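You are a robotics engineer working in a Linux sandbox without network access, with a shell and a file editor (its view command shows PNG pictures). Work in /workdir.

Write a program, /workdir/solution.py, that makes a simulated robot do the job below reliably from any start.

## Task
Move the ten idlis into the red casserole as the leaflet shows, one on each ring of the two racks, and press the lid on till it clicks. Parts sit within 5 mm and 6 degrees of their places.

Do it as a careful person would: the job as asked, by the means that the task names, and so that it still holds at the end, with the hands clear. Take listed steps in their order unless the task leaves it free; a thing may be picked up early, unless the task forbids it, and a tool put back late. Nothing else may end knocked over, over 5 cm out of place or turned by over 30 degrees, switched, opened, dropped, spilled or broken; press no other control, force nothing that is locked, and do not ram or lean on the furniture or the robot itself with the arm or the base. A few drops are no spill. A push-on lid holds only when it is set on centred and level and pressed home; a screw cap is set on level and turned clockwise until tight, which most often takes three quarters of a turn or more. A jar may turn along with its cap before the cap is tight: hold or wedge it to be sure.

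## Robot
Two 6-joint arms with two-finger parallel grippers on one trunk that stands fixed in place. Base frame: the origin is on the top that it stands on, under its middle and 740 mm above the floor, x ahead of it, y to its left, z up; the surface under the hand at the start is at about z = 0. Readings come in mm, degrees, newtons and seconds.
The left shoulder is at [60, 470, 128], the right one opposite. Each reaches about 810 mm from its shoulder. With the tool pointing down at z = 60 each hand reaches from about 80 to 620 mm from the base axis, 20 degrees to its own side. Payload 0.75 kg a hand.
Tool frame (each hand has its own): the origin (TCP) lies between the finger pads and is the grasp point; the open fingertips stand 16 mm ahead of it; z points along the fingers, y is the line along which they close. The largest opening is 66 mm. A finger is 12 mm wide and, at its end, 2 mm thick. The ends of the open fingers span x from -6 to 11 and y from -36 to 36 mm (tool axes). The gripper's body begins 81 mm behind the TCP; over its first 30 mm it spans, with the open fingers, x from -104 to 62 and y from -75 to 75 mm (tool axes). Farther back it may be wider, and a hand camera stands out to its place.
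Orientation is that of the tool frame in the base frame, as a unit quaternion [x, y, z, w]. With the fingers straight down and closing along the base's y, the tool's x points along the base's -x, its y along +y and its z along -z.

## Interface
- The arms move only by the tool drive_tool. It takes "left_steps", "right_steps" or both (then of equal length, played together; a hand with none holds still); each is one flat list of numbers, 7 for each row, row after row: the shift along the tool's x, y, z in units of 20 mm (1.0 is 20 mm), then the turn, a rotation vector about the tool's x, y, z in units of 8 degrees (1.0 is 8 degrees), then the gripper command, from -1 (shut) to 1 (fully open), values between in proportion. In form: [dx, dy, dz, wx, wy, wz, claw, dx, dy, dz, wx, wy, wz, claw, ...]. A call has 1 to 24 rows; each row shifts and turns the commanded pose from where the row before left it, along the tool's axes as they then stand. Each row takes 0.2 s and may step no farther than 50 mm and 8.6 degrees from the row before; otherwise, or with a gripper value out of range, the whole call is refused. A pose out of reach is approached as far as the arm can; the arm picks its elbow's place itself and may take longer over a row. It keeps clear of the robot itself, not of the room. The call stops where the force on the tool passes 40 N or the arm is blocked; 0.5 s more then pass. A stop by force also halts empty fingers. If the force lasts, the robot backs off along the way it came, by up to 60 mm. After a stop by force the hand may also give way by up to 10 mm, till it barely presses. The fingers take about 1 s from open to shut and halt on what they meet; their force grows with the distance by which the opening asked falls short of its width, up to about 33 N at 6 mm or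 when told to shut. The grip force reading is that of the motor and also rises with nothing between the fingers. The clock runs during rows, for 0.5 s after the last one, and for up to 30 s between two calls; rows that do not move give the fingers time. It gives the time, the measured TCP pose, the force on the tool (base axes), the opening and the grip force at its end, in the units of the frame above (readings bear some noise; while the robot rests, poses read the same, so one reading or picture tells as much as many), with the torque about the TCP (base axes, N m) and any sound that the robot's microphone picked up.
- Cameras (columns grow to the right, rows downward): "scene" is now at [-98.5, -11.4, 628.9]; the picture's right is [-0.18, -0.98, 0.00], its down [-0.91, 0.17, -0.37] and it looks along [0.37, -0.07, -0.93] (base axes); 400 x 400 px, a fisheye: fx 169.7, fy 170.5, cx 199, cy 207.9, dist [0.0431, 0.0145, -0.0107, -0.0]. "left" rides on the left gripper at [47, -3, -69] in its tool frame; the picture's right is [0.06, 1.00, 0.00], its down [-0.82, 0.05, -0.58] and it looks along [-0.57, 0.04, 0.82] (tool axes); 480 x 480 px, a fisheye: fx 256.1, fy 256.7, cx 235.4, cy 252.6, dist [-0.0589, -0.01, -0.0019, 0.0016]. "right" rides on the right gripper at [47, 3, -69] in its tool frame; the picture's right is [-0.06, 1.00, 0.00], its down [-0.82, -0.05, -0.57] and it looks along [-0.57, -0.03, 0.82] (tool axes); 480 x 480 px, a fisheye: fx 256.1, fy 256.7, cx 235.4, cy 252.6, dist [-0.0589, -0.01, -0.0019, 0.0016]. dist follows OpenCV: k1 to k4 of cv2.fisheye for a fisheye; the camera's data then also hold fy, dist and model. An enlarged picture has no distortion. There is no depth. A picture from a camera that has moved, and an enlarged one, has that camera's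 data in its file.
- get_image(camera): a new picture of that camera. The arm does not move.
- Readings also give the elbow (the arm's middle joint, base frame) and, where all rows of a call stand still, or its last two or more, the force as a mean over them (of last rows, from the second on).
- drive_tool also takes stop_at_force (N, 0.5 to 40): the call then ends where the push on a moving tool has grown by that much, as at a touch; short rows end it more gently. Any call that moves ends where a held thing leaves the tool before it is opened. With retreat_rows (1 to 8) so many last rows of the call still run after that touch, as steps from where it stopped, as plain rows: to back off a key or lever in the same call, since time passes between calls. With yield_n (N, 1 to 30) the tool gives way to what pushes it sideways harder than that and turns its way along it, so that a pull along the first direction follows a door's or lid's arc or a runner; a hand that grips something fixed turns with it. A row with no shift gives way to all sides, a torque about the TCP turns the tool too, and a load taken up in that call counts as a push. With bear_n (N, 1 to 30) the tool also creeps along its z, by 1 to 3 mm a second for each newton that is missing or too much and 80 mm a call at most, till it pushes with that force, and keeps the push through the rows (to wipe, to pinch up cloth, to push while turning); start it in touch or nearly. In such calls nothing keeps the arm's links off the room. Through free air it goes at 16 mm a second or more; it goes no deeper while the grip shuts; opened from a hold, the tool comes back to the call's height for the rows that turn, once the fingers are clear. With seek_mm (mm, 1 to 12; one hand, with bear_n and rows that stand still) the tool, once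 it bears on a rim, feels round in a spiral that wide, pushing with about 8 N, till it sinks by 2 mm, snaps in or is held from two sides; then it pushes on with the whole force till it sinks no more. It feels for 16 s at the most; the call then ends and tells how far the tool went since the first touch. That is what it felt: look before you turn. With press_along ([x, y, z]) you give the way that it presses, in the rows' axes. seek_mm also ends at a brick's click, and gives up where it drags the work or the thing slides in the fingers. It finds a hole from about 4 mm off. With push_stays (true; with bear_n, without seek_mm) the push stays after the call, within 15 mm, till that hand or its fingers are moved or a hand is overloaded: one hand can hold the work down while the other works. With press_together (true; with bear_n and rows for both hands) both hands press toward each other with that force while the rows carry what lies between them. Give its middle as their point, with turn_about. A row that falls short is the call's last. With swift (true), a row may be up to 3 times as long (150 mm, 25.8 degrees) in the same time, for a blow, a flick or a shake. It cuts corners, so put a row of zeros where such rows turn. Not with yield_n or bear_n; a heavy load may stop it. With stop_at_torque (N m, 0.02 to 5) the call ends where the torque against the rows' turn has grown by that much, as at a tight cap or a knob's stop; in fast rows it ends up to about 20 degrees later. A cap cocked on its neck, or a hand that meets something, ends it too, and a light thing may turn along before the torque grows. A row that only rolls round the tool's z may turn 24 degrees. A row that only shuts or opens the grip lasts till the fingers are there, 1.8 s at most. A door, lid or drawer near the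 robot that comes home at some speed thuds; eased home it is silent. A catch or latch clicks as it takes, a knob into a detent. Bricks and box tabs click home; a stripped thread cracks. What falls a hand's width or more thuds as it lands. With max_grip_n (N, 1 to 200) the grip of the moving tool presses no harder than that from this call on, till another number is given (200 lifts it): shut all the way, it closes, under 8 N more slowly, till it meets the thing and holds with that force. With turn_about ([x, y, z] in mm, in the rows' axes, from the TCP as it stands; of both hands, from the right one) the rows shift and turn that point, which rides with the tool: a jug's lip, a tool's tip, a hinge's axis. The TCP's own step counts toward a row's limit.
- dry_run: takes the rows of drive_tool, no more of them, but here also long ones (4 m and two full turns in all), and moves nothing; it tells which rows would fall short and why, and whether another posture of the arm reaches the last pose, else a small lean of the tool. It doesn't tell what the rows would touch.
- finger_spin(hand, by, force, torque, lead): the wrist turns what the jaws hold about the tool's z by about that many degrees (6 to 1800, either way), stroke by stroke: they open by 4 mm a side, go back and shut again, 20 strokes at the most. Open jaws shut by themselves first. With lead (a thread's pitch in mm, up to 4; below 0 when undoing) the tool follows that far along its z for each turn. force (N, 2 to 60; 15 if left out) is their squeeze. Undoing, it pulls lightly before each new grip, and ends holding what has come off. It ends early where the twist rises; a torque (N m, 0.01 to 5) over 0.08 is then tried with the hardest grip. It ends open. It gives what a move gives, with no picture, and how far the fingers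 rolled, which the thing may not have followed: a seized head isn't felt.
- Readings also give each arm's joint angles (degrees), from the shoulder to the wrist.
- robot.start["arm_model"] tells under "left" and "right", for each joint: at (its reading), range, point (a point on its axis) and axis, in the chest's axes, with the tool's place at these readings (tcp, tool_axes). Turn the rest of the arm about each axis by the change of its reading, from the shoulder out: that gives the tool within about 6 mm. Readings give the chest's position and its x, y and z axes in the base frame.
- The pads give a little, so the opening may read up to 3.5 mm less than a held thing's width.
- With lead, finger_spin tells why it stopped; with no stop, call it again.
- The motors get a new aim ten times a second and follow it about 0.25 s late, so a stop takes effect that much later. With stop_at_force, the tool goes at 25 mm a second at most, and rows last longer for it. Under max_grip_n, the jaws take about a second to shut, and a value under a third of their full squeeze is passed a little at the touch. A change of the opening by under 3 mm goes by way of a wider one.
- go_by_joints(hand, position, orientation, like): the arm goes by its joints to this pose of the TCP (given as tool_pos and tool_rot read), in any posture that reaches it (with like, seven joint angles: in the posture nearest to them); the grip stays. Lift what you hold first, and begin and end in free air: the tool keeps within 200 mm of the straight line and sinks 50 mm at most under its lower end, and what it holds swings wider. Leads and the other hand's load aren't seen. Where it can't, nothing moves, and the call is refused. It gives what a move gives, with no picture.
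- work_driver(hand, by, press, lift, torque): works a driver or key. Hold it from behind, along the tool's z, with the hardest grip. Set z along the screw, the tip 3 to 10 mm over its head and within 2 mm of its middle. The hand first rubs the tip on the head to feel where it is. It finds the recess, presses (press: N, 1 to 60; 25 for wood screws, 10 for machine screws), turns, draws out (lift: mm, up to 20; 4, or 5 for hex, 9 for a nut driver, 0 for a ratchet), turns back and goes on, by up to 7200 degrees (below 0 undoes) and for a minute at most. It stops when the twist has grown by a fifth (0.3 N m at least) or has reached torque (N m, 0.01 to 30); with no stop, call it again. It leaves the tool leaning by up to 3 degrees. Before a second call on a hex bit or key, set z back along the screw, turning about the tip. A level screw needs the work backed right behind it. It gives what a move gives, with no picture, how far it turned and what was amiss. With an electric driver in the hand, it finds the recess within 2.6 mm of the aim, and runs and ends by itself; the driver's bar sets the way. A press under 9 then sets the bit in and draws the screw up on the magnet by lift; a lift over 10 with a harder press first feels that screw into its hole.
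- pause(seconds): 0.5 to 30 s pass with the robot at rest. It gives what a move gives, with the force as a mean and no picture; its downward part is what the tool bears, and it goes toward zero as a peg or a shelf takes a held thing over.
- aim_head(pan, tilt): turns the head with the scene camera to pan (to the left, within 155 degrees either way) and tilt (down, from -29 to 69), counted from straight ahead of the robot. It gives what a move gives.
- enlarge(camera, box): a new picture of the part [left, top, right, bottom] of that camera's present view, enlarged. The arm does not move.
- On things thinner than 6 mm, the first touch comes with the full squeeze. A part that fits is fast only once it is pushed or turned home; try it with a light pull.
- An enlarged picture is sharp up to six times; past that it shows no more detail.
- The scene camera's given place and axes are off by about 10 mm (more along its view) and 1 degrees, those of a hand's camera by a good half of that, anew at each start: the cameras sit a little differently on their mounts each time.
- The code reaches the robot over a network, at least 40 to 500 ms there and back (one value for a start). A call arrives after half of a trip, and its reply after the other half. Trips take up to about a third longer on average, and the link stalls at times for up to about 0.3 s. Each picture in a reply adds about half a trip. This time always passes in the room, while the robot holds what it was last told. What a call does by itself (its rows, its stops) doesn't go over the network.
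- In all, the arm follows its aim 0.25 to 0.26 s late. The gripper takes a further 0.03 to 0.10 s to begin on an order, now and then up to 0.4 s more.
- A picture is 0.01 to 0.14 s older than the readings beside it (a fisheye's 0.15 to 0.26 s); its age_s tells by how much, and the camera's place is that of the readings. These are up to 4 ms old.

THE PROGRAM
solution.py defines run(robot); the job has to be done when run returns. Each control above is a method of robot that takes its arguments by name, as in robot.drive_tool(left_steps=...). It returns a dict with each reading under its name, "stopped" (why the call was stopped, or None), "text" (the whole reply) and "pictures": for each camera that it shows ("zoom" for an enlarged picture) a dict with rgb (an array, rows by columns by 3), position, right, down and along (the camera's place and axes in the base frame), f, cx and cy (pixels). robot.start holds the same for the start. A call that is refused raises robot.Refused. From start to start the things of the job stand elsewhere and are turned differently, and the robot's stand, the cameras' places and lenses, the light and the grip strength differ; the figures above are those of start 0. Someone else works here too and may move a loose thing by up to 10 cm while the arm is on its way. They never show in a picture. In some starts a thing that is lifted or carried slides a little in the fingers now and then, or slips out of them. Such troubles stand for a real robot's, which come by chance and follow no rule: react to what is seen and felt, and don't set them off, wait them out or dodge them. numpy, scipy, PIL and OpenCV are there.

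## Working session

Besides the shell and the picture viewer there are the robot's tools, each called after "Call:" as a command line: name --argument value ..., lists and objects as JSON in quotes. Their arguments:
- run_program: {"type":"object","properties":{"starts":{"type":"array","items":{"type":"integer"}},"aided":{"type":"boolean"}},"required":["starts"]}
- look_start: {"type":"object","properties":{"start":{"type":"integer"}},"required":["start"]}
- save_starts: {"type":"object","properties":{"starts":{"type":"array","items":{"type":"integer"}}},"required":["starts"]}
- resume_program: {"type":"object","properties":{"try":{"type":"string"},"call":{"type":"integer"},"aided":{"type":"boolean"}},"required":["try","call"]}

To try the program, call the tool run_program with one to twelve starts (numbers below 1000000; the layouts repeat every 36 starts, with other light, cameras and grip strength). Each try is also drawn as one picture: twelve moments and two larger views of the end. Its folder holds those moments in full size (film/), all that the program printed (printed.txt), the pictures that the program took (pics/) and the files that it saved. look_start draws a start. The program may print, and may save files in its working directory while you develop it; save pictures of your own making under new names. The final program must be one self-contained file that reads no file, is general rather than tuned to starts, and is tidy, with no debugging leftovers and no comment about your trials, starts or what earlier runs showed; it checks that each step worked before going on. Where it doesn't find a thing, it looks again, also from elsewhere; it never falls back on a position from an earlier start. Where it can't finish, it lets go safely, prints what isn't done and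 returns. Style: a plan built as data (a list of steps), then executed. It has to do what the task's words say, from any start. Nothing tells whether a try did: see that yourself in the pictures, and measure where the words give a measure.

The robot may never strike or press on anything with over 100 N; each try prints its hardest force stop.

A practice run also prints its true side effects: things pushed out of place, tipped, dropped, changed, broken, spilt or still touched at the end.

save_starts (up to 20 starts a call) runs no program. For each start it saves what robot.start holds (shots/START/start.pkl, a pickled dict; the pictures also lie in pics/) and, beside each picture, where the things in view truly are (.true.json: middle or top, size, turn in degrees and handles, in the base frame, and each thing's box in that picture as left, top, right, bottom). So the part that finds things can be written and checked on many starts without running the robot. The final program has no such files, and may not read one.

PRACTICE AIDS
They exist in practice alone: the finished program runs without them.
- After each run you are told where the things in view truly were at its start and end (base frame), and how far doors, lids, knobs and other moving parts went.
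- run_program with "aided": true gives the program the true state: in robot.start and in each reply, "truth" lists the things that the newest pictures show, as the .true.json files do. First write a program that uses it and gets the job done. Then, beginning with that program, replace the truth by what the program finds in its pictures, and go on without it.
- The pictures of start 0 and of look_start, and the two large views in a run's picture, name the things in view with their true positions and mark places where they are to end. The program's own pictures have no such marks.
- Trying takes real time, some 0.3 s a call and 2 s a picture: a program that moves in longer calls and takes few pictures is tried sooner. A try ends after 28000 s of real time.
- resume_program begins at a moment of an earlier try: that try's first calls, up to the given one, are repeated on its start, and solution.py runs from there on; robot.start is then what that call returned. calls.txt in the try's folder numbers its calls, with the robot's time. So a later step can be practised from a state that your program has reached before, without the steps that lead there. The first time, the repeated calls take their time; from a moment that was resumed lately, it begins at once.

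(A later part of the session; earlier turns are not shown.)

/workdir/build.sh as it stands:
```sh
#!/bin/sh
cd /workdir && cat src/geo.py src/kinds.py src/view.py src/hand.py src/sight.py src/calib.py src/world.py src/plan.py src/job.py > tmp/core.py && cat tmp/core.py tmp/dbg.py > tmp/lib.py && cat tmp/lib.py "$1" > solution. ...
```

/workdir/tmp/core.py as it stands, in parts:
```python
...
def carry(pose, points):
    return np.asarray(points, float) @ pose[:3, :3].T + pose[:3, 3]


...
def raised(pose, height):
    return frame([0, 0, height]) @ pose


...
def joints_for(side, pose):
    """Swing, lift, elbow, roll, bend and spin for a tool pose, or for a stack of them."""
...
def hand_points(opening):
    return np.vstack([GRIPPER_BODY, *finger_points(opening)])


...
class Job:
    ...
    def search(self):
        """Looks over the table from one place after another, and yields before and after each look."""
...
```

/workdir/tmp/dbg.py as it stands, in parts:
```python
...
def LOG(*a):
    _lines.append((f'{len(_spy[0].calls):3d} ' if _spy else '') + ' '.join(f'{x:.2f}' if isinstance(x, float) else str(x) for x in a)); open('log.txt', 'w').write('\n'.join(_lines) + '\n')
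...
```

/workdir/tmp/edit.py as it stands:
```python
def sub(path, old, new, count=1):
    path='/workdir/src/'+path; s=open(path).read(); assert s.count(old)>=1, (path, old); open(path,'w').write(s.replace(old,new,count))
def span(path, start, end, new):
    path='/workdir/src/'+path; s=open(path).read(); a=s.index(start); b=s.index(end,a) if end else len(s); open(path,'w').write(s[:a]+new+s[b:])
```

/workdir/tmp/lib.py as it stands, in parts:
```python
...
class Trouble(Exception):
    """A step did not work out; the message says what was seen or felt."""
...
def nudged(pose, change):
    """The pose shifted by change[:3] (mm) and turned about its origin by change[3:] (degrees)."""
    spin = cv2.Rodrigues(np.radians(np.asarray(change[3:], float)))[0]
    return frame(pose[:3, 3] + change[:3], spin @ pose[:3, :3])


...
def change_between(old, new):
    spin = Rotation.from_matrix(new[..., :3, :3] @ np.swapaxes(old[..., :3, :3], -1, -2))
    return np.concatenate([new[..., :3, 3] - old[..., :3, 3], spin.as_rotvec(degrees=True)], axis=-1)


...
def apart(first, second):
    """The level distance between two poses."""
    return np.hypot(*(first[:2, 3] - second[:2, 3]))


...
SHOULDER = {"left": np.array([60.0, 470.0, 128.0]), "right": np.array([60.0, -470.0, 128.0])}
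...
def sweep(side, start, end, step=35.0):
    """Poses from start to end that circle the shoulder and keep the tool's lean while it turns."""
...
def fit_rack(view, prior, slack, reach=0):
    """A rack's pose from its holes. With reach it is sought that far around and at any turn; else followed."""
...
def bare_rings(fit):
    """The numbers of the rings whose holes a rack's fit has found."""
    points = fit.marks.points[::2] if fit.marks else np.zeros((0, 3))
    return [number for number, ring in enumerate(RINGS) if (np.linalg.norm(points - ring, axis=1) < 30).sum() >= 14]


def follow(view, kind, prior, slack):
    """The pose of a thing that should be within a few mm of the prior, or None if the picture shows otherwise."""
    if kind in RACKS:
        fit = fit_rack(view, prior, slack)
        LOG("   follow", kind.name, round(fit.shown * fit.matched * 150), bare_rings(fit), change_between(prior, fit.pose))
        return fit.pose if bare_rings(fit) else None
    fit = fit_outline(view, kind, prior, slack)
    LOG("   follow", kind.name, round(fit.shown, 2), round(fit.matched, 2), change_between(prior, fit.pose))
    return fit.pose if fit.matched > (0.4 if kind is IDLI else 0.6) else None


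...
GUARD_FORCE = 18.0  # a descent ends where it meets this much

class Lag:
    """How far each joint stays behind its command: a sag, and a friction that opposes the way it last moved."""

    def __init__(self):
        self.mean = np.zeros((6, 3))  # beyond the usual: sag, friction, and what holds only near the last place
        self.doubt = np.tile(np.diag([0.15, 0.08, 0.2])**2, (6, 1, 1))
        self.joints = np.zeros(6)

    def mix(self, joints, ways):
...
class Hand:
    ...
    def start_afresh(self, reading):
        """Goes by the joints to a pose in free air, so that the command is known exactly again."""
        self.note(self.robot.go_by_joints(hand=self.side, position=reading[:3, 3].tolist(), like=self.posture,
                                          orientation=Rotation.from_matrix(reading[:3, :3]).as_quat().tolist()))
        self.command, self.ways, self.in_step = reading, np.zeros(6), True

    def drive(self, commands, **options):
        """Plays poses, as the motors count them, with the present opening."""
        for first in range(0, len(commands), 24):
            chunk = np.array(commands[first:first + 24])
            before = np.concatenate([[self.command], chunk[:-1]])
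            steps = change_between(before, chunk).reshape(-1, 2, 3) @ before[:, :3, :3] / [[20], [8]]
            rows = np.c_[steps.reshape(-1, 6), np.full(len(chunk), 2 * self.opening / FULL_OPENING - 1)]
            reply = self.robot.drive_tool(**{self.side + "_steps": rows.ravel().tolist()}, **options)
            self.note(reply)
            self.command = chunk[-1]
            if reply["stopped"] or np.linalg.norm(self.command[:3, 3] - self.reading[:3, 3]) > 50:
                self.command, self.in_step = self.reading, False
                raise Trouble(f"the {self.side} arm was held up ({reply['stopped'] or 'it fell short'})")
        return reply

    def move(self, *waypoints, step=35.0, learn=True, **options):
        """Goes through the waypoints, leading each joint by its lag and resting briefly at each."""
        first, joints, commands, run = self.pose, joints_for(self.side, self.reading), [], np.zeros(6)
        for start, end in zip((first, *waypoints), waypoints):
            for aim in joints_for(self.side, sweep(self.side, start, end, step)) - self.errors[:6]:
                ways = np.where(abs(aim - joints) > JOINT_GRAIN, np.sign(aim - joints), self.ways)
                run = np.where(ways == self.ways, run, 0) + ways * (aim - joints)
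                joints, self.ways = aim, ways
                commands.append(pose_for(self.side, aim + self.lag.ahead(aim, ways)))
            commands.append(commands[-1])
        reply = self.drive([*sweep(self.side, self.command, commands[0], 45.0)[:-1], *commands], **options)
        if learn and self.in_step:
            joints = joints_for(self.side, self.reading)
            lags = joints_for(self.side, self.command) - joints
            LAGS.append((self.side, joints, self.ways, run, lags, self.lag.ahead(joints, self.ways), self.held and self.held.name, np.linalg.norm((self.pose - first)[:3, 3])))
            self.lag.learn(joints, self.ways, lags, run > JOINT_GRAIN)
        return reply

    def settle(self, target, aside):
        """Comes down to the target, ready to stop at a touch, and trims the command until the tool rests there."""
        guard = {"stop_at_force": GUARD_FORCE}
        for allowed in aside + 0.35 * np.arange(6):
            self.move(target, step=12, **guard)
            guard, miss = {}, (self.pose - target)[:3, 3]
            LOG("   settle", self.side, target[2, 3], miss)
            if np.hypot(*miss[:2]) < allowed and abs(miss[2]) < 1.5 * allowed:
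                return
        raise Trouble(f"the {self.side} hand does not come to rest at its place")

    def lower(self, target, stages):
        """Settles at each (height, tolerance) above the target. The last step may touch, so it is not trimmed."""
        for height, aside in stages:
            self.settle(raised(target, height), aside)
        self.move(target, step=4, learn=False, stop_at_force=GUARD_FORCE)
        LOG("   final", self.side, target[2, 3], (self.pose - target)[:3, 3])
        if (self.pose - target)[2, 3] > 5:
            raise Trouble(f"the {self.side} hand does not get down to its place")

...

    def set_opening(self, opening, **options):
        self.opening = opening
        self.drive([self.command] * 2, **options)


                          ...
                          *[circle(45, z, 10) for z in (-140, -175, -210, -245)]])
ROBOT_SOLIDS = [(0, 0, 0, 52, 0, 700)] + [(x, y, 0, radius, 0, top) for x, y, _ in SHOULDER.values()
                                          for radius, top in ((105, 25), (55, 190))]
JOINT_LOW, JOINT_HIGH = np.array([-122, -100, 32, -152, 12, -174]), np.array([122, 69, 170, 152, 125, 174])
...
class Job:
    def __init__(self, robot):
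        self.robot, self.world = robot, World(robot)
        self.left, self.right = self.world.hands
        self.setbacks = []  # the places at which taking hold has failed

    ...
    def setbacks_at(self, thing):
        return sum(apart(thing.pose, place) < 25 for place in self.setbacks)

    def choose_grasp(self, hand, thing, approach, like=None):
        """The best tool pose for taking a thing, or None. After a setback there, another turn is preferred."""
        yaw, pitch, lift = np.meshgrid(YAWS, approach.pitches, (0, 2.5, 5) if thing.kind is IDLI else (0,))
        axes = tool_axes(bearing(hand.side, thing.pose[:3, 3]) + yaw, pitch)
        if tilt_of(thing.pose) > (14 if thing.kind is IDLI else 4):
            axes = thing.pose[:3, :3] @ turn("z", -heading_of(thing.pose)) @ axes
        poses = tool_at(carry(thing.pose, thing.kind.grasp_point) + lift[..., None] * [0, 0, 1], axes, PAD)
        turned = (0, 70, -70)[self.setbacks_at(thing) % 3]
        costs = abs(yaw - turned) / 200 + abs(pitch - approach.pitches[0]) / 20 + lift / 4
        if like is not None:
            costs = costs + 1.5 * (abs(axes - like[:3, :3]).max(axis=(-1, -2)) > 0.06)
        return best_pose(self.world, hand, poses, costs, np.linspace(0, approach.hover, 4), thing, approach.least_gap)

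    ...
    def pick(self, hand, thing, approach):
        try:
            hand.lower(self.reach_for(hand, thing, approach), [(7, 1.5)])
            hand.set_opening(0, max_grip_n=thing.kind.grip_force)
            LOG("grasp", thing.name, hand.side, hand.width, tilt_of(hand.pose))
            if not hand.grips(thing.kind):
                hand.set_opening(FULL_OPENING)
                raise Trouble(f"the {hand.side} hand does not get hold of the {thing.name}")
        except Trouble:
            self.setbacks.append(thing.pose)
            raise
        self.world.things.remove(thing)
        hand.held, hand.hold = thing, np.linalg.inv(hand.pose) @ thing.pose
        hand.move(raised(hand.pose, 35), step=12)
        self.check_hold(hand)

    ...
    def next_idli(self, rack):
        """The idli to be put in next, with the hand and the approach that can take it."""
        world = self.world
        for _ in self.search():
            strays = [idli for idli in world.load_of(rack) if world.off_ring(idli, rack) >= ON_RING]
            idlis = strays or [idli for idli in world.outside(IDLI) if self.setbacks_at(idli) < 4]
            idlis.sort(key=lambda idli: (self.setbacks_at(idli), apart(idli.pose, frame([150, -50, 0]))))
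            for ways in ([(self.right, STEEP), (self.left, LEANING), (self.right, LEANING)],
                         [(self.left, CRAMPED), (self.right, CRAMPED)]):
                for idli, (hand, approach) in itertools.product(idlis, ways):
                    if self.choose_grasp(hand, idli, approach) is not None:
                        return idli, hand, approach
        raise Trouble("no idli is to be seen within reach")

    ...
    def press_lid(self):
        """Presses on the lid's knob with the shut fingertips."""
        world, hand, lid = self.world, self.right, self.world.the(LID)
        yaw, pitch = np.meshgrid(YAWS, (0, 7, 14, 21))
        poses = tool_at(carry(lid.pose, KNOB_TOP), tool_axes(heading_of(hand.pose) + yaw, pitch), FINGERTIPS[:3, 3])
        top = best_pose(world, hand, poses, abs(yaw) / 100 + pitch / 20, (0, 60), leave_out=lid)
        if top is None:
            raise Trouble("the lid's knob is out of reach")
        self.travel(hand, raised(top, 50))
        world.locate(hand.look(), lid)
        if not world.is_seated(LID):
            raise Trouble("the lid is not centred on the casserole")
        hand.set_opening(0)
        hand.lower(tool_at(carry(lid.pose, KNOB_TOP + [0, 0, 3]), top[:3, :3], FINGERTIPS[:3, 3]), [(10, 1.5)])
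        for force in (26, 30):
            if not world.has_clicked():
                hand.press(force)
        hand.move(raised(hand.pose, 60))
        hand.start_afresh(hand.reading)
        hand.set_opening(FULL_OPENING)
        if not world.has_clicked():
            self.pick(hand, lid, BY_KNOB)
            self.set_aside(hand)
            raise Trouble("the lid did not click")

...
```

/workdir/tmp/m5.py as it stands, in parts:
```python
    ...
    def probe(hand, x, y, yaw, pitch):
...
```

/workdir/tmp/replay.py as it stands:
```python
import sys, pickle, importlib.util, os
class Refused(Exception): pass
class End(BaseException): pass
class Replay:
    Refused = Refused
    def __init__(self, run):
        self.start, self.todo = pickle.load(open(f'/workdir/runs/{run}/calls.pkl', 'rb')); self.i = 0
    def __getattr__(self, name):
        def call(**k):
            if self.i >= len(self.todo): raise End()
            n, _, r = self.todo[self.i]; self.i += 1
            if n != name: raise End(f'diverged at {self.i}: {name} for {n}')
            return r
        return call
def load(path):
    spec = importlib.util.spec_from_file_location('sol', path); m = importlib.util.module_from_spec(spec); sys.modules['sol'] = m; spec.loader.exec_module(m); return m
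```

```bash
cd /workdir && cat tmp/dbg.py tmp/main.py tmp/m5.py tmp/t10.py; ls tmp runs | head -150
```

```text
import pickle, time
np.set_printoptions(suppress=True, linewidth=200, precision=1)
_lines = []; LAGS = []; WALL = []; NOTES = []; _spy = []
def LOG(*a):
    _lines.append((f'{len(_spy[0].calls):3d} ' if _spy else '') + ' '.join(f'{x:.2f}' if isinstance(x, float) else str(x) for x in a)); open('log.txt', 'w').write('\n'.join(_lines) + '\n')
_HALF = {'idli': 12, 'small rack': 15.5, 'large rack': 15.5, 'lid': 27, 'casserole': 45, 'steamer plate': 17}
def truths(robot):
    t = getattr(robot, 'truth', None) or []
    if isinstance(t, dict): t = [x for v in t.values() for x in v]
    return t
def OFF(robot, kind, pose):
    c = carry(pose, [0, 0, _HALF[kind.name]])
    d = [c - np.array(t['centre']) for t in truths(robot) if kind.name in t['name']]
    return 'off ' + str(min(d, key=np.linalg.norm)) if d else ''
class Spy:
    def __init__(self, robot): self._r = robot; self.start = robot.start; self.Refused = robot.Refused; self.calls = []; self.truth = robot.start.get('truth'); _spy.append(self)
    def __getattr__(self, name):
        def call(**k):
            t0 = time.time(); r = getattr(self._r, name)(**k); self.calls.append((name, k, r)); WALL.append((name, t0, time.time()))
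            if r.get('truth'): self.truth = r['truth']
            odd = [(x, r[x]) for x in r if not x.startswith(('left_', 'right_', 'chest', 'head', 'time', 'text', 'truth', 'pictures', 'stopped', 'taken')) and 'allow a turn' not in x and 'times;' not in x]
            if odd or r.get('stopped'): LOG('ODD', name, r.get('stopped'), odd)
            return r
        return call

def DUMP(robot):
    pickle.dump(LAGS, open('lags.pkl', 'wb')); pickle.dump((WALL, NOTES), open('wall.pkl', 'wb')); pickle.dump((robot.start, robot.calls), open('calls.pkl', 'wb'))
def NOW(robot): return f"t={[r['time'] for _, _, r in robot.calls if 'time' in r][-1]:.0f}" if robot.calls else ''
def START(job): JOBS.append(job); return 'start'
JOBS = []
_run = run
def run(robot):
    robot = Spy(robot)
    try:
        _run(robot)
    except Exception:
        import traceback; print(traceback.format_exc()[-900:])
    print(NOW(robot), len(robot.calls), 'calls')
    DUMP(robot)

def run(robot):
    job = Job(robot); out = []
    for hand in job.world.hands: hand.start_afresh(hand.rest)
    def probe(hand, x, y, yaw, pitch):
        low = tool_at(np.array([x, y, 12.0]), tool_axes(bearing(hand.side, np.array([x, y])) + yaw, pitch), PAD)
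        high = raised(low, 140)
        if not within_reach(hand, np.array([low, high])).all(): return
        chunk = np.array([*sweep(hand.side, hand.command, high, 400)[::3], high, *[raised(low, h) for h in (100, 60, 30, 0)]])
        before = np.concatenate([[hand.command], chunk[:-1]])
        steps = change_between(before, chunk).reshape(-1, 2, 3) @ before[:, :3, :3] / [[20], [8]]
        rows = np.c_[steps.reshape(-1, 6), np.ones(len(chunk))]
        try: r = robot.dry_run(**{hand.side + "_steps": rows.ravel().tolist()})["text"]
        except robot.Refused as e: r = "REFUSED " + str(e)
        out.append((hand.side, x, y, yaw, pitch, low, len(chunk), r))
    k = int(abs(robot.start["left_tool_pos"][0]) * 10) % 2
    for yaw in (0, 50, -50, 90, -90, 130, -130, 165):
        for pitch in (0, 15, 32):
            for r in (152, 175, 200, 230):
                for b in (-70, -25):
                    probe(job.left, 60 + r * np.cos(np.radians(b)), 470 + r * np.sin(np.radians(b)), yaw, pitch)
            for x, y in ((70, 90), (100, 20), (75, -90), (130, -30), (70, 150)):
                for hand in job.world.hands: probe(hand, x, y, yaw, pitch)
    pickle.dump(out, open("probe.pkl", "wb")); print(len(out))
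from replay import *
import json, time
os.makedirs('rp',exist_ok=True); os.chdir('rp')
S=load('/workdir/tmp/lib.py'); np=S.np
S.LOG=lambda *a:None; S.OFF=lambda *a:''
class Rob:
    Refused=Refused
    def __init__(s,n): s.start=pickle.load(open(f'/workdir/shots/{n}/start.pkl','rb'))
trail=[]
def move(self,*w,**k):
    for a,b in zip((self.reading,*w),w):
        p=S.sweep(self.side,a,b); j=S.joints_for(self.side,p)
        if not S.within_reach(self,p).all(): trail.append(('reach',self.side,b[:3,3].round(),j[~S.within_reach(self,p)][0].round()))
    self.reading=w[-1]
S.Hand.move=move
S.Hand.start_afresh=lambda self,r:(setattr(self,'reading',r),setattr(self,'in_step',True))
def so(self,o,**k): self.opening=o; self.width=o or 50
S.Hand.set_opening=so; S.Hand.grips=lambda s,k:True
class V: pass
def look(self): v=V(); v.tool=self.pose; return v
S.Hand.look=look
S.Hand.press=lambda s,f:s.sounds.append('snap')
S.World.locate=lambda s,v,t:None; S.World.look_into=lambda s,v:None; S.World.casserole_moved=lambda s:False
S.World.survey=lambda s,v:None; S.Head.look=lambda s:None; S.World.take_in=lambda *a:[]
S.follow=lambda v,k,p,s:p
S.fit_rack=lambda v,p,s,r=0:S.Fit(p,None,1,1); S.bare_rings=lambda f:list(range(5))
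pick=S.Job.pick
def pk(self,hand,thing,p):
    pick(self,hand,thing,p); hand.width=thing.kind.grasp_width; picks.append(f'{hand.side[0]}{S.tilt_of(hand.pose):.0f}')
S.Job.pick=pk
lg=S.Job.let_go
def letgo(self,hand,h):
    t=lg(self,hand,h); t.pose=S.raised(t.pose,-1.5); return t
S.Job.let_go=letgo
for n in map(int,sys.argv[1:]):
    t0=time.time(); job=S.Job(Rob(n)); w=job.world; picks=[]; trail.clear()
    w.calibrated=True
    for t in json.load(open(f'/workdir/shots/{n}/pics/000_scene.true.json'))['things']:
        k=[k for k in S.COUNTS if k.name in t['name']]
        if k: w.things.append(S.Thing(k[0],S.frame([*t['centre'][:2],t['foot_top_z'][0]],S.turn('z',t['yaw'] if k[0] in S.RACKS else 0))))
        elif 'leaflet' in t['name']: w.leaflet=S.frame([*t['centre'][:2],0],S.turn('z',S.wrap(t['yaw']+90,180)))
    if w.leaflet is None:
        for side in ('left','right'):
            for t in json.load(open(f'/workdir/shots/{n}/pics/000_{side}.true.json'))['things']:
                if 'leaflet' in t['name']: w.leaflet=S.frame([*t['centre'][:2],0],S.turn('z',S.wrap(t['yaw']+90,180)))
    if w.leaflet is None:
        picks.append('est')
        v=S.View(job.robot.start['pictures']['scene']); w.leaflet=S.find_leaflet(v)
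    pl=[t.pose[:2,3] for t in w.things]; w.low[1]=np.min([w.low,*pl],0)[1]; w.high=np.max([w.high,*pl],0)
    for h in w.hands: h.start_afresh(h.rest)
    cnt=len(w.every(S.IDLI)); fails=0
    while S.undone(w) and fails<3:
        st=S.undone(w)[0]
        if st.action is S.Job.lay_idli and not w.outside(S.IDLI): print('   out of idlis'); break
        try: st.action(job,*st.details)
        except S.Trouble as e:
            print('  ',st.title,e,[t.pose[:3,3] for t in w.outside(S.IDLI)][:2]); fails+=2
            for h in w.hands:
                if h.held: print('     held at',h.pose[:3,3].round(),S.joints_for(h.side,h.pose).round()); h.held=None; h.reading=h.rest
    print(n,cnt,w.leaflet is not None,' '.join(picks),len(S.undone(w)),f'{time.time()-t0:.0f}s',trail[:2],flush=True)
runs:
003_start1
004_start0
005_start0
006_start0
007_start0
008_start1
008_start10
008_start3
008_start8
009_start0
009_start1
010_start1
011_start0
012_start0
013_start0
014_start0
014_start1
014_start2
014_start3
015_start1
015_start4
015_start5
016_start1
016_start2
016_start3
017_start1
017_start2
017_start3
017_start4
017_start5
018_start0
018_start20
018_start4
019_start0
019_start12
019_start14
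019_start2
019_start20
019_start27
019_start4
019_start6
020_start37
020_start39
020_start4
020_start41
020_start43
020_start44
020_start45
020_start46
020_start47
020_start49
020_start59
020_start67
021_start13

tmp:
a.png
a1.txt
an1.py
an2.py
an3.py
an4.py
an5.py
an6.py
an7.py
an8.py
an9.py
b.png
ba_fBv.pkl
ba_fFGB.pkl
ba_fFv.pkl
ba_fGv.pkl
ba_fv.pkl
ba_v.pkl
boxchk.py
cal0.pkl
cal1.pkl
cas100.png
cas150.png
cas235.png
core.py
dbg.py
edit.py
ev.py
exp2.py
exp_main.py
fing.pkl
fit1.pkl
fit10.pkl
fit3.pkl
fit8.pkl
geo_old.py
lib.py
lib018.py
lib019.py
lib020.py
m1.py
m2.py
m3.py
m4.py
m5.py
main.py
main1.py
main2.py
main3.py
mont.py
o1.txt
o2.txt
o3.txt
o4.txt
pics.py
pl1.pkl
pl2.pkl
prof
replay.py
ring_018_start0.pkl
ring_018_start20.pkl
ring_018_start4.pkl
ringdata.py
rp
sc0.png
sc1.png
sc2.png
seek_019_start0.pkl
seek_019_start12.pkl
seek_019_start14.pkl
seek_019_start2.pkl
seek_019_start20.pkl
seek_019_start27.pkl
seek_019_start4.pkl
seek_019_start6.pkl
seek_rk020_start49.pkl
seek_rk020_start59.pkl
seekdata.py
sight_014_start0.pkl
sight_014_start2.pkl
sight_014_start3.pkl
sight_015_start1.pkl
sight_015_start4.pkl
sight_015_start5.pkl
t1.py
t10.py
t10a.txt
t10b.txt
t11.py
t12.py
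t13.py
t14.py
t15.py
```

```bash
cd /workdir && cat > tmp/an10.py <<'E'
import pickle, numpy as np, collections, re
d=pickle.load(open('/workdir/runs/021_start13/probe.pkl','rb'))
print(len(d))
c=collections.Counter(re.sub(r'[-\d.]+','N',x[-1])[:260] for x in d)
for k,v in c.most_common(20): print(v,repr(k))
for x in d:
    if 'body' in x[-1]: print(x[:5],x[6],x[7]); break
E
python tmp/an10.py
```

```text
347
260 'every row is in reach'
29 "left hand would fall short: row N (row N: the arm would meet the robot's body; short by N mm and N degrees; no clear posture reaches the last pose from here; it does with the tool turned by [N, N, N] degrees about the base axes)"
23 "left hand would fall short: row N, N (row N: the arm would meet the robot's body; short by N mm and N degrees; no clear posture reaches the last pose from here; it does with the tool turned by [N, N, N] degrees about the base axes)"
10 "right hand would fall short: row N (row N: the arm would meet the robot's body; short by N mm and N degrees; no clear posture reaches the last pose from here; it does with the tool turned by [N, N, N] degrees about the base axes)"
10 "left hand would fall short: row N, N, N (row N: the arm would meet the robot's body; short by N mm and N degrees; no clear posture reaches the last pose from here)"
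6 "left hand would fall short: row N, N, N (row N: the arm would meet the robot's body; short by N mm and N degrees; no clear posture reaches the last pose from here; it does with the tool turned by [N, N, N] degrees about the base axes)"
5 "right hand would fall short: row N, N (row N: the arm would meet the robot's body; short by N mm and N degrees; no clear posture reaches the last pose from here; it does with the tool turned by [N, N, N] degrees about the base axes)"
2 "left hand would fall short: row N, N (row N: the arm would meet the robot's body; short by N mm and N degrees; no clear posture reaches the last pose from here)"
1 "right hand would fall short: row N, N, N (row N: the arm would meet the robot's body; short by N mm and N degrees; no clear posture reaches the last pose from here; it does with the tool turned by [N, N, N] degrees about the base axes)"
1 "right hand would fall short: row N, N, N, N (row N: the arm would meet the robot's body; short by N mm and N degrees; no clear posture reaches the last pose from here; it does with the tool turned by [N, N, N] degrees about the base axes)"
('left', 100, 20, 0, 0) 10 left hand would fall short: row 10 (row 10: the arm would meet the robot's body; short by 11.0 mm and 0.0 degrees; no clear posture reaches the last pose from here; it does with the tool turned by [-1.0, 15.0, 0.0] degrees about the base axes)
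```

```bash
cd /workdir && cat > tmp/an10.py <<'E'
import pickle, numpy as np, collections, re, sys
sys.path.insert(0,'/workdir/tmp')
from replay import load
S=load('/workdir/tmp/core.py')
d=pickle.load(open('/workdir/runs/021_start13/probe.pkl','rb'))
pts=S.hand_points(66)
rows=[]
for side,x,y,yaw,pitch,low,n,text in d:
    m=re.search(r'row ([\d, ]+) \(',text); bad=set(map(int,m.group(1).split(','))) if m else set()
    hs=(140,100,60,30,0)
    prev=False
    for i,h in enumerate(hs):
        b=(n-4+i) in bad
        if prev: break
        rows.append((side,x,y,yaw,pitch,h,b,S.raised(low,h))); prev=b
def gap(p,solids):
    P=S.carry(p,pts); g=[]
    for cx,cy,_,r,bot,top in solids:
        a=np.hypot(P[:,0]-cx,P[:,1]-cy)-r; up=np.maximum(P[:,2]-top,bot-P[:,2])
        g.append((np.hypot(np.maximum(a,0),np.maximum(up,0))+np.minimum(np.maximum(a,up),0)).min())
    return min(g)
for name,sel,cands in (('shoulder',lambda r:abs(r[2])>200,[[(60,470,0,105,0,25),(60,470,0,R,0,T)] for R in (75,85,95,105) for T in (190,215,260,330)]),
                 ('trunk',lambda r:abs(r[2])<200,[[(0,0,0,R,0,T)] for R in (52,65,75,85) for T in (150,250,700)])):
    R=[r for r in rows if sel(r)]; b=np.array([r[6] for r in R]); print(name,len(R),b.sum())
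    for c in cands:
        g=np.array([gap(r[7],c) for r in R])
        print(c[-1], 'blocked max gap',g[b].max().round(1), 'free with gap below that',(g[~b]<g[b].max()).sum(),'of',(~b).sum())
    c=cands[0] if name=='trunk' else cands[9]
    for r in sorted([r for r in R if r[6]],key=lambda r:-gap(r[7],c))[:14]: print('  ',r[0],round(r[1]),round(r[2]),r[3:6],round(gap(r[7],c),1),S.joints_for(r[0],r[7]).round())
E
cd tmp && python an10.py
```

```text
shoulder 833 54
(60, 470, 0, 75, 0, 190) blocked max gap 23.9 free with gap below that 175 of 779
(60, 470, 0, 75, 0, 215) blocked max gap 23.9 free with gap below that 199 of 779
(60, 470, 0, 75, 0, 260) blocked max gap 23.9 free with gap below that 213 of 779
(60, 470, 0, 75, 0, 330) blocked max gap 23.9 free with gap below that 217 of 779
(60, 470, 0, 85, 0, 190) blocked max gap 20.4 free with gap below that 230 of 779
(60, 470, 0, 85, 0, 215) blocked max gap 20.4 free with gap below that 250 of 779
(60, 470, 0, 85, 0, 260) blocked max gap 20.4 free with gap below that 280 of 779
(60, 470, 0, 85, 0, 330) blocked max gap 20.4 free with gap below that 284 of 779
(60, 470, 0, 95, 0, 190) blocked max gap 11.7 free with gap below that 223 of 779
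(60, 470, 0, 95, 0, 215) blocked max gap 11.7 free with gap below that 248 of 779
(60, 470, 0, 95, 0, 260) blocked max gap 11.7 free with gap below that 279 of 779
(60, 470, 0, 95, 0, 330) blocked max gap 11.7 free with gap below that 284 of 779
(60, 470, 0, 105, 0, 190) blocked max gap 1.7 free with gap below that 207 of 779
(60, 470, 0, 105, 0, 215) blocked max gap 1.7 free with gap below that 242 of 779
(60, 470, 0, 105, 0, 260) blocked max gap 1.7 free with gap below that 277 of 779
(60, 470, 0, 105, 0, 330) blocked max gap 1.7 free with gap below that 284 of 779
   left 198 406 (130, 32, 30) 11.7 [ -45.   -7.  142.   16.   74. -159.]
   left 219 396 (-50, 0, 0) 9.7 [-26. -18. 153.  -0.  45.  49.]
   left 219 396 (90, 32, 0) 6.7 [ -56.   -6.  150.   32.   59. -144.]
   left 219 396 (-90, 32, 0) 6.7 [  6.  -6. 150. -32.  59. 144.]
   left 120 306 (-90, 32, 0) 6.7 [-39.  -6. 150. -32.  59. 144.]
   left 120 306 (90, 32, 0) 6.7 [-101.   -6.  150.   32.   59. -144.]
   left 219 396 (90, 0, 0) 5.2 [-24. -18. 153.   0.  45. -89.]
   left 219 396 (-90, 0, 0) 5.2 [-26. -18. 153.  -0.  45.  89.]
   left 219 396 (-90, 15, 0) 5.0 [ -9. -16. 153. -19.  49. 119.]
   left 219 396 (90, 15, 0) 5.0 [ -41.  -16.  153.   19.   49. -119.]
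   left 120 306 (90, 15, 0) 5.0 [ -86.  -16.  153.   19.   49. -119.]
   left 219 396 (130, 0, 0) 3.2 [ -24.  -19.  154.    0.   45. -129.]
   left 219 396 (-130, 0, 0) 3.2 [-26. -19. 154.  -0.  45. 129.]
   left 112 327 (130, 15, 30) -1.1 [ -82.  -20.  149.   10.   64. -147.]
trunk 835 33
(0, 0, 0, 52, 0, 150) blocked max gap 27.9 free with gap below that 562 of 802
(0, 0, 0, 52, 0, 250) blocked max gap 0.0 free with gap below that 472 of 802
(0, 0, 0, 52, 0, 700) blocked max gap -15.4 free with gap below that 288 of 802
(0, 0, 0, 65, 0, 150) blocked max gap 15.1 free with gap below that 544 of 802
(0, 0, 0, 65, 0, 250) blocked max gap -2.1 free with gap below that 583 of 802
(0, 0, 0, 65, 0, 700) blocked max gap -28.4 free with gap below that 288 of 802
(0, 0, 0, 75, 0, 150) blocked max gap 6.1 free with gap below that 527 of 802
(0, 0, 0, 75, 0, 250) blocked max gap -12.1 free with gap below that 561 of 802
(0, 0, 0, 75, 0, 700) blocked max gap -38.4 free with gap below that 288 of 802
(0, 0, 0, 85, 0, 150) blocked max gap 2.2 free with gap below that 583 of 802
(0, 0, 0, 85, 0, 250) blocked max gap -22.1 free with gap below that 559 of 802
(0, 0, 0, 85, 0, 700) blocked max gap -48.4 free with gap below that 288 of 802
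   right 70 150 (-50, 32, 100) 27.9 [ 98.  46.  44. -28.  73.  63.]
   left 100 20 (-90, 0, 60) 11.0 [-85.  22.  88.  -0.  70.  89.]
   left 100 20 (-130, 0, 0) -15.4 [-85.  27.  93.  -0.  60. 130.]
   right 75 -90 (50, 0, 30) -19.0 [ 88.  13. 108.   0.  59. -50.]
   left 70 90 (-50, 0, 30) -19.0 [-89.  13. 108.  -0.  59.  50.]
   right 100 20 (90, 0, 30) -19.0 [ 86.  32.  78.   0.  70. -90.]
   left 100 20 (0, 0, 0) -25.5 [-85.  28.  91.   0.  61.  -0.]
   left 100 20 (0, 15, 0) -25.6 [-85.  20. 106.   0.  39.   0.]
   right 100 20 (-50, 32, 30) -26.3 [ 96.  24.  98. -38.  48.  85.]
   right 100 20 (50, 0, 0) -27.1 [ 86.  35.  79.   0.  66. -50.]
   right 75 -90 (165, 32, 0) -28.3 [  84.   35.   84.    6.   92. -170.]
   right 100 20 (0, 0, 0) -28.9 [85. 35. 79.  0. 66.  0.]
   right 100 20 (0, 32, 0) -28.9 [ 85.  20. 111.   0.  17.  -0.]
   right 100 20 (0, 15, 0) -28.9 [85. 26. 95.  0. 43. -0.]
```

```bash
cd /workdir/tmp && cat >> an10.py <<'E'
print()
tab=collections.defaultdict(dict)
for side,x,y,yaw,pitch,h,b,p in rows:
    if abs(y)>200:
        r=round(np.hypot(x-60,y-470)); bb=round(np.degrees(np.arctan2(y-470,x-60)))
        tab[(yaw,pitch)][(r,bb)]=h if b else 'ok'
for k in sorted(tab): print(k,[tab[k].get((r,b),'-') for r in (152,175,200,230) for b in (-70,-25)])
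for r in rows:
    if abs(r[2])>200 and r[6]:
        P=S.carry(r[7],pts); rad=np.hypot(P[:,0]-60,P[:,1]-470); i=rad.argmin()
        j=S.joints_for(r[0],r[7]); 
        print(round(np.hypot(r[1]-60,r[2]-470)),r[3:6],j.round(),rad[i].round(),P[i,2].round())
E
python an10.py | sed -n '/^$/,$p'
```

```text
(-130, 0) ['-', '-', 'ok', 0, 'ok', 'ok', 'ok', 'ok']
(-130, 15) [30, 30, 'ok', 'ok', 'ok', 'ok', 'ok', 'ok']
(-130, 32) ['ok', 'ok', 'ok', 'ok', 'ok', 'ok', 'ok', 'ok']
(-90, 0) [30, 60, 'ok', 0, 'ok', 'ok', 'ok', 'ok']
(-90, 15) [30, 60, 'ok', 0, 'ok', 'ok', 'ok', 'ok']
(-90, 32) [60, 60, 0, 0, 'ok', 'ok', 'ok', 'ok']
(-50, 0) [30, 60, 'ok', 0, 'ok', 'ok', 'ok', 'ok']
(-50, 15) [30, 60, 'ok', 30, 'ok', 'ok', 'ok', 'ok']
(-50, 32) [30, 60, 30, 30, 'ok', 0, 'ok', 'ok']
(0, 0) ['ok', 'ok', 'ok', 'ok', 'ok', 'ok', 'ok', 'ok']
(0, 15) [0, 0, 0, 0, 'ok', 'ok', 'ok', 'ok']
(50, 0) [30, 30, 'ok', 'ok', 'ok', 'ok', 'ok', 'ok']
(50, 15) [30, 30, 0, 0, 'ok', 'ok', 'ok', 'ok']
(50, 32) [60, 60, 30, 30, 'ok', 0, 'ok', 'ok']
(90, 0) [30, 60, 'ok', 0, 'ok', 'ok', 'ok', 'ok']
(90, 15) [30, 60, 0, 0, 'ok', 'ok', 'ok', 'ok']
(90, 32) [30, 60, 0, 0, 'ok', 'ok', 'ok', 'ok']
(130, 0) ['-', '-', 'ok', 0, 'ok', 'ok', 'ok', 'ok']
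(130, 15) [30, 60, 'ok', 'ok', 'ok', 'ok', 'ok', 'ok']
(130, 32) ['ok', 30, 'ok', 'ok', 'ok', 'ok', 'ok', 'ok']
(165, 0) ['-', '-', 'ok', 'ok', 'ok', 'ok', 'ok', 'ok']
(165, 15) ['ok', 'ok', 'ok', 'ok', 'ok', 'ok', 'ok', 'ok']
(165, 32) ['-', '-', 'ok', 'ok', 'ok', 'ok', 'ok', 'ok']
152 (0, 15, 0) [-70. -36. 166.   0.  35.   0.] 47.0 246.0
152 (0, 15, 0) [-25. -36. 166.  -0.  35.   0.] 47.0 246.0
175 (0, 15, 0) [-70. -29. 162.   0.  32.  -0.] 70.0 246.0
175 (0, 15, 0) [-25. -29. 162.  -0.  32.   0.] 70.0 246.0
152 (50, 0, 30) [-69. -29. 153.   0.  56. -49.] 83.0 161.0
152 (50, 0, 30) [-24. -29. 153.   0.  56. -49.] 83.0 161.0
152 (50, 15, 30) [-88. -36. 159.  18.  53. -78.] 59.0 150.0
152 (50, 15, 30) [-43. -36. 159.  18.  53. -78.] 59.0 150.0
175 (50, 15, 0) [-85. -23. 159.  21.  40. -81.] 82.0 120.0
175 (50, 15, 0) [-40. -23. 159.  21.  40. -81.] 82.0 120.0
152 (50, 32, 60) [-114.  -39.  159.   35.   68. -110.] 43.0 159.0
152 (50, 32, 60) [ -69.  -39.  159.   35.   68. -110.] 43.0 159.0
175 (50, 32, 30) [-108.  -28.  160.   41.   54. -114.] 65.0 129.0
175 (50, 32, 30) [ -63.  -28.  160.   41.   54. -114.] 65.0 129.0
200 (50, 32, 0) [ -57.  -15.  159.   50.   43. -122.] 89.0 99.0
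152 (-50, 0, 30) [-71. -29. 153.  -0.  56.  49.] 83.0 161.0
152 (-50, 0, 60) [-26. -33. 149.  -0.  64.  49.] 83.0 191.0
175 (-50, 0, 0) [-26. -18. 153.  -0.  45.  49.] 105.0 131.0
152 (-50, 15, 30) [-52. -36. 159. -18.  53.  78.] 59.0 150.0
152 (-50, 15, 60) [ -7. -40. 154. -16.  61.  75.] 59.0 180.0
175 (-50, 15, 30) [-10. -30. 155. -18.  49.  76.] 82.0 150.0
152 (-50, 32, 30) [-26. -33. 163. -38.  59. 117.] 43.0 129.0
152 (-50, 32, 60) [ 19. -39. 159. -35.  68. 110.] 43.0 159.0
175 (-50, 32, 30) [-32. -28. 160. -41.  54. 114.] 65.0 129.0
175 (-50, 32, 30) [ 13. -28. 160. -41.  54. 114.] 65.0 129.0
200 (-50, 32, 0) [  7. -15. 159. -50.  43. 122.] 89.0 99.0
152 (90, 0, 30) [-68. -30. 154.   0.  56. -88.] 77.0 161.0
152 (90, 0, 60) [-23. -34. 150.   0.  64. -88.] 77.0 191.0
175 (90, 0, 0) [-24. -18. 153.   0.  45. -89.] 100.0 131.0
152 (90, 15, 30) [ -88.  -27.  153.   17.   59. -117.] 77.0 166.0
152 (90, 15, 60) [ -43.  -31.  149.   15.   67. -115.] 77.0 196.0
175 (90, 15, 0) [ -86.  -16.  153.   19.   49. -119.] 100.0 136.0
175 (90, 15, 0) [ -41.  -16.  153.   19.   49. -119.] 100.0 136.0
152 (90, 32, 30) [-105.  -16.  151.   28.   67. -141.] 79.0 135.0
152 (90, 32, 60) [ -60.  -22.  148.   27.   75. -137.] 79.0 165.0
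175 (90, 32, 0) [-101.   -6.  150.   32.   59. -144.] 102.0 105.0
175 (90, 32, 0) [ -56.   -6.  150.   32.   59. -144.] 102.0 105.0
152 (-90, 0, 30) [-72. -30. 154.  -0.  56.  88.] 77.0 161.0
152 (-90, 0, 60) [-27. -34. 150.  -0.  64.  88.] 77.0 191.0
175 (-90, 0, 0) [-26. -18. 153.  -0.  45.  89.] 100.0 131.0
152 (-90, 15, 30) [-52. -27. 153. -17.  59. 117.] 77.0 166.0
152 (-90, 15, 60) [ -7. -31. 149. -15.  67. 115.] 77.0 196.0
175 (-90, 15, 0) [ -9. -16. 153. -19.  49. 119.] 100.0 136.0
152 (-90, 32, 60) [-35. -22. 148. -27.  75. 137.] 79.0 165.0
152 (-90, 32, 60) [ 10. -22. 148. -27.  75. 137.] 79.0 165.0
175 (-90, 32, 0) [-39.  -6. 150. -32.  59. 144.] 102.0 105.0
175 (-90, 32, 0) [  6.  -6. 150. -32.  59. 144.] 102.0 105.0
175 (130, 0, 0) [ -24.  -19.  154.    0.   45. -129.] 98.0 131.0
152 (130, 15, 30) [ -82.  -20.  149.   10.   64. -147.] 94.0 156.0
152 (130, 15, 60) [ -37.  -25.  145.   10.   72. -146.] 94.0 186.0
152 (130, 32, 30) [ -45.   -7.  142.   16.   74. -159.] 107.0 175.0
175 (-130, 0, 0) [-26. -19. 154.  -0.  45. 129.] 98.0 131.0
152 (-130, 15, 30) [-58. -20. 149. -10.  64. 147.] 94.0 156.0
152 (-130, 15, 30) [-13. -20. 149. -10.  64. 147.] 94.0 156.0
```

```bash
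cd /workdir && cat > tmp/an11.py <<'E'
import glob,re,numpy as np
np.set_printoptions(suppress=True,precision=1,linewidth=200)
seqs=[]
for f in sorted(glob.glob('runs/020_*/log.txt')+glob.glob('runs/019_*/log.txt')):
    cur=[];last=None
    for l in open(f):
        m=re.match(r'\s*(\d+)\s+settle (\w+) ([-\d.]+) \[(.*)\]',l)
        if m:
            key=(m.group(2),m.group(3))
            if key!=last and cur: seqs.append((f,cur)); cur=[]
            last=key; cur.append((int(m.group(1)),np.array(m.group(4).split(),float)))
        elif cur: seqs.append((f,cur)); cur=[]; last=None
print(len(seqs), np.bincount([len(s) for _,s in seqs]))
for k in range(4):
    m=np.array([s[k][1] for _,s in seqs if len(s)>k]); print(k,len(m),np.percentile(np.hypot(m[:,0],m[:,1]),[50,90,99,100]),np.percentile(m[:,2],[0,1,10,50,90,99,100]))
for f,s in seqs:
    if max(np.linalg.norm(m) for _,m in s)>6: print(f,s[0][0],[m for _,m in s])
E
python tmp/an11.py; grep -n -A12 "press the lid" runs/020_start59/log.txt | tail -40
```

```text
1636 [   0 1255  277   84   16    4]
0 1636 [ 1.   2.1  4.9 10.8] [-7.9 -3.6 -1.4  0.   1.4  7.9 18.4]
1 381 [1.  2.2 3.6 5. ] [-5.2 -3.7 -1.8 -0.5  1.3  4.1 11. ]
2 104 [0.9 2.1 3.6 3.7] [-3.9 -3.4 -1.7 -0.1  1.5  5.5 10.7]
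3 20 [0.9 2.9 3.7 3.8] [-1.9 -1.9 -1.6 -0.1  2.2  9.1 10.6]
runs/019_start12/log.txt 370 [array([2.1, 1.8, 6.8]), array([0.3, 0.1, 0.5])]
runs/019_start27/log.txt 484 [array([1.8, 3.4, 7.4]), array([1.7, 0.2, 1.1])]
runs/019_start6/log.txt 388 [array([-0.8,  1.4, -0.5]), array([-1.9,  1. , -5.2]), array([ 2.3, -0. ,  5.6]), array([-0.2,  0.9, -1.6])]
runs/020_start39/log.txt 199 [array([-0.7, -1.5, -7.9]), array([-2.1, -0.6,  1.9])]
runs/020_start41/log.txt 217 [array([-1. , -0.4, -6.7]), array([-0.4,  1.1,  7.3]), array([-0.2,  0.6, -0.4])]
runs/020_start44/log.txt 409 [array([-0.8,  3.3, -5.2]), array([-1. ,  2.4, -4.6]), array([-1.2,  0.3, -3.9])]
runs/020_start45/log.txt 160 [array([-1.9, -1.4, -2. ]), array([-0. ,  5. ,  3.9]), array([-0.4,  0.6,  0.2])]
runs/020_start49/log.txt 241 [array([-2.3, -1.9,  8. ]), array([-4.5,  0.3,  3.3]), array([-3.6,  0.9,  0.8]), array([-3.2,  2. , -0.4]), array([-1. , -1. ,  1.1])]
runs/020_start49/log.txt 247 [array([-1.1,  1. ,  6. ]), array([-4. ,  1. ,  2.5]), array([-3.3,  1.6,  0.8]), array([-2.6,  0.1, -0.4]), array([0.5, 0.5, 1.6])]
runs/020_start49/log.txt 367 [array([-0.9, -0.2, 11.8]), array([-0.9,  0.2, 11. ]), array([-0.7,  0.3, 10.7]), array([-0.6,  0.5, 10.6])]
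runs/020_start49/log.txt 476 [array([4.2, 2.2, 4. ])]
runs/020_start49/log.txt 477 [array([ 4.3,  4.3, -3. ])]
runs/020_start49/log.txt 554 [array([-0.9,  0.4,  8.3])]
runs/020_start49/log.txt 555 [array([-0.6,  0.7,  7.9])]
runs/020_start49/log.txt 556 [array([-0.5,  0.9,  7.8])]
runs/020_start49/log.txt 557 [array([-0.4,  1.2,  7.7])]
runs/020_start49/log.txt 558 [array([-0.4,  1.4,  7.6])]
runs/020_start49/log.txt 559 [array([-0.4,  1.5,  7.5])]
runs/020_start49/log.txt 571 [array([-4.1, -6.9, 13. ])]
runs/020_start49/log.txt 572 [array([-2.9, -0.7,  9.3])]
runs/020_start49/log.txt 573 [array([-5. ,  0.9,  5.9])]
runs/020_start49/log.txt 574 [array([-5.2,  1. ,  5.8])]
runs/020_start49/log.txt 575 [array([-5.3,  1.1,  5.6])]
runs/020_start49/log.txt 576 [array([-5.4,  1.2,  5.4])]
runs/020_start49/log.txt 588 [array([-2.4, -2.2, 18.4])]
runs/020_start49/log.txt 589 [array([-3.2,  0.4, 15. ])]
runs/020_start49/log.txt 590 [array([-4.3,  3.6, 11.6])]
runs/020_start49/log.txt 591 [array([-7.5,  5.1,  9.8])]
runs/020_start49/log.txt 592 [array([-6. ,  6.7,  7.8])]
runs/020_start49/log.txt 593 [array([-6.6,  6.1,  5.7])]
runs/020_start49/log.txt 606 [array([-0.5, -1.7, 13.4])]
runs/020_start49/log.txt 607 [array([-3.5, -0.7,  9.4])]
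runs/020_start49/log.txt 608 [array([-8. , -1.4,  5.5])]
runs/020_start49/log.txt 609 [array([-7.7,  3.6,  2.9])]
runs/020_start49/log.txt 610 [array([-9.7,  1. ,  0.6])]
runs/020_start49/log.txt 611 [array([-7.1,  3.7, -0.5])]
runs/020_start49/log.txt 623 [array([-1.1, -1.3, 15.2])]
runs/020_start49/log.txt 624 [array([ 0.4,  2.7, 10.9])]
runs/020_start49/log.txt 625 [array([-0.8,  4.2,  8.5])]
runs/020_start49/log.txt 626 [array([-0.6,  3.1,  7.2])]
runs/020_start49/log.txt 627 [array([-1.6,  2.2,  6.7])]
runs/020_start49/log.txt 628 [array([0. , 2.8, 5.4])]
runs/020_start49/log.txt 630 [array([-2.3,  2. , 10.8])]
runs/020_start49/log.txt 631 [array([-2.9,  4.1,  7.7])]
runs/020_start49/log.txt 632 [array([-1.6,  4.7,  7.6])]
runs/020_start49/log.txt 633 [array([  0.1, -10.8,  16.8])]
runs/020_start49/log.txt 634 [array([-1.2, -0.1,  7.4])]
runs/020_start49/log.txt 635 [array([-1.2,  0.4,  6.5])]
444:520 STEP press the lid till it clicks t=898
445-522    saw lid 0.68 1.00 [376.8 -34.5  82.8] off [-2.2  4.4 -0.2]
446-524    settle right 166.21 [ 0.9 -0.   3. ]
447-525    settle right 166.21 [-0.3 -0.5 -3.3]
448-526    settle right 166.21 [ 0.5  0.7 -1.2]
449-527    final right 156.21 [-0.1  1.4  2.7]
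450-528 ODD drive_tool None [('heard', 'snap')]
451-529 TROUBLE the right arm was held up (it fell short)
```

```bash
cd /workdir && cp -r src old/src_020 && cd tmp && cat edit.py && cat > e1.py <<'E'
from edit import *
sub('plan','''ROBOT_SOLIDS = [(0, 0, 0, 52, 0, 700)] + [(x, y, 0, radius, 0, top) for x, y, _ in SHOULDER.values()
                                          for radius, top in ((105, 25), (55, 190))]''',
'''ROBOT_SOLIDS = [(0, 0, 0, 52, 0, 700)] + [(x, y, 0, 103, 0, 200) for x, y, _ in SHOULDER.values()]''')
sub('view','''        fit = fit_rack(view, prior, slack)
        LOG("   follow", kind.name, round(fit.shown * fit.matched * 150), bare_rings(fit), change_between(prior, fit.pose))
        return fit.pose if bare_rings(fit) else None
''','''        fit = max((fit_rack(view, prior, slack, reach) for reach in (0, 10)), key=lambda fit: fit.matched)
        LOG("   follow", kind.name, round(fit.shown, 2), round(fit.matched, 2), bare_rings(fit), change_between(prior, fit.pose))
        return fit.pose if bare_rings(fit) and fit.matched > 0.5 else None
''')
sub('hand','''        self.command, self.ways, self.in_step = reading, np.zeros(6), True
''','''        self.command, self.ways, self.lag, self.in_step = reading, np.zeros(6), Lag(), True
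''')
sub('hand','''        """Plays poses, as the motors count them, with the present opening."""
''','''        """Plays poses, as the motors count them, with the present opening."""
        commands = list(in_rows(self.command, commands))
''')
sub('hand','''class Lag:''','''def in_rows(start, poses):
    """The poses, with more in between where one lies farther from the last than a row may step."""
    for pose in poses:
        change = change_between(start, pose)
        count = 1 + int(max(np.linalg.norm(change[:3]) / 48, np.linalg.norm(change[3:]) / 8.4))
        yield from (nudged(start, change * (row + 1) / count) for row in range(count))
        start = pose


class Lag:''')
sub('hand','''self.drive([*sweep(self.side, self.command, commands[0], 45.0)[:-1], *commands], **options)''','''self.drive(commands, **options)''')
span('hand','''        guard = {"stop_at_force": GUARD_FORCE}''','''    def lower(''','''        guard, high = {"stop_at_force": GUARD_FORCE}, False
        for allowed in aside + 0.35 * np.arange(6):
            self.move(target, step=12, **guard)
            miss = (self.pose - target)[:3, 3]
            LOG("   settle", self.side, target[2, 3], miss)
            if np.hypot(*miss[:2]) < allowed and abs(miss[2]) < 1.5 * allowed:
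                return
            if high and miss[2] > 5:
                break
            guard, high = {}, miss[2] > 5
        self.in_step = False
        raise Trouble(f"the {self.side} hand does not come to rest at its place")

''')
sub('hand','''    def set_opening(''','''    def back_off(self, height):
        """Rises by the readings, as a press leaves the command at an unknown depth."""
        top = self.pose[2, 3] + height
        for _ in range(8):
            if self.pose[2, 3] < top:
                self.command = self.reading
                self.move(raised(self.pose, 30))
        self.start_afresh(self.reading)

    def set_opening(''')
sub('job','''        hand.move(raised(hand.pose, 60))
        hand.start_afresh(hand.reading)
''','''        hand.back_off(45)
''')
sub('job','''        self.setbacks = []  # the places at which taking hold has failed''','''        self.setbacks = []  # where taking hold has failed: the thing's pose and the tool's''')
sub('job','''        return sum(apart(thing.pose, place) < 25 for place in self.setbacks)''','''        return [tool for place, tool in self.setbacks if apart(thing.pose, place) < 25]''')
sub('job','''        turned = (0, 70, -70)[self.setbacks_at(thing) % 3]
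        costs = abs(yaw - turned) / 200 + abs(pitch - approach.pitches[0]) / 20 + lift / 4
''','''        costs = abs(yaw) / 200 + abs(pitch - approach.pitches[0]) / 20 + lift / 4
        for tool in self.setbacks_at(thing):
            costs = costs + 2 * np.exp(-np.square(axes - tool[:3, :3]).sum(axis=(-1, -2)))
''')
sub('job','''self.setbacks.append(thing.pose)''','''self.setbacks.append((thing.pose, hand.pose))''')
sub('job','''if self.setbacks_at(idli) < 4]''','''if len(self.setbacks_at(idli)) < 6]''')
sub('job','''key=lambda idli: (self.setbacks_at(idli), apart''','''key=lambda idli: (len(self.setbacks_at(idli)), apart''')
E
python e1.py && cd .. && sed -i "s/and 'times;' not in x\]/and 'times;' not in x and 'stops so far' not in x]/" tmp/dbg.py && ./build.sh tmp/main.py && grep -n "stops so far" runs/020_start49/log.txt | head -2
```

```text
def sub(path, old, new, count=1):
    path='/workdir/src/'+path; s=open(path).read(); assert s.count(old)>=1, (path, old); open(path,'w').write(s.replace(old,new,count))
def span(path, start, end, new):
    path='/workdir/src/'+path; s=open(path).read(); a=s.index(start); b=s.index(end,a) if end else len(s); open(path,'w').write(s[:a]+new+s[b:])Traceback (most recent call last):
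  File "/workdir/tmp/e1.py", line 2, in <module>
    sub('plan','''ROBOT_SOLIDS = [(0, 0, 0, 52, 0, 700)] + [(x, y, 0, radius, 0, top) for x, y, _ in SHOULDER.values()
    ~~~^^^^^^^^^^^^^^^^^^^^^^^^^^^^^^^^^^^^^^^^^^^^^^^^^^^^^^^^^^^^^^^^^^^^^^^^^^^^^^^^^^^^^^^^^^^^^^^^^^^^^^^^^^^^^^^
                                              for radius, top in ((105, 25), (55, 190))]''',
                                              ^^^^^^^^^^^^^^^^^^^^^^^^^^^^^^^^^^^^^^^^^^^^^^
    '''ROBOT_SOLIDS = [(0, 0, 0, 52, 0, 700)] + [(x, y, 0, 103, 0, 200) for x, y, _ in SHOULDER.values()]''')
    ^^^^^^^^^^^^^^^^^^^^^^^^^^^^^^^^^^^^^^^^^^^^^^^^^^^^^^^^^^^^^^^^^^^^^^^^^^^^^^^^^^^^^^^^^^^^^^^^^^^^^^^^^
  File "/workdir/tmp/edit.py", line 2, in sub
    path='/workdir/src/'+path; s=open(path).read(); assert s.count(old)>=1, (path, old); open(path,'w').write(s.replace(old,new,count))
                                 ~~~~^^^^^^
FileNotFoundError: [Errno 2] No such file or directory: '/workdir/src/plan'
```

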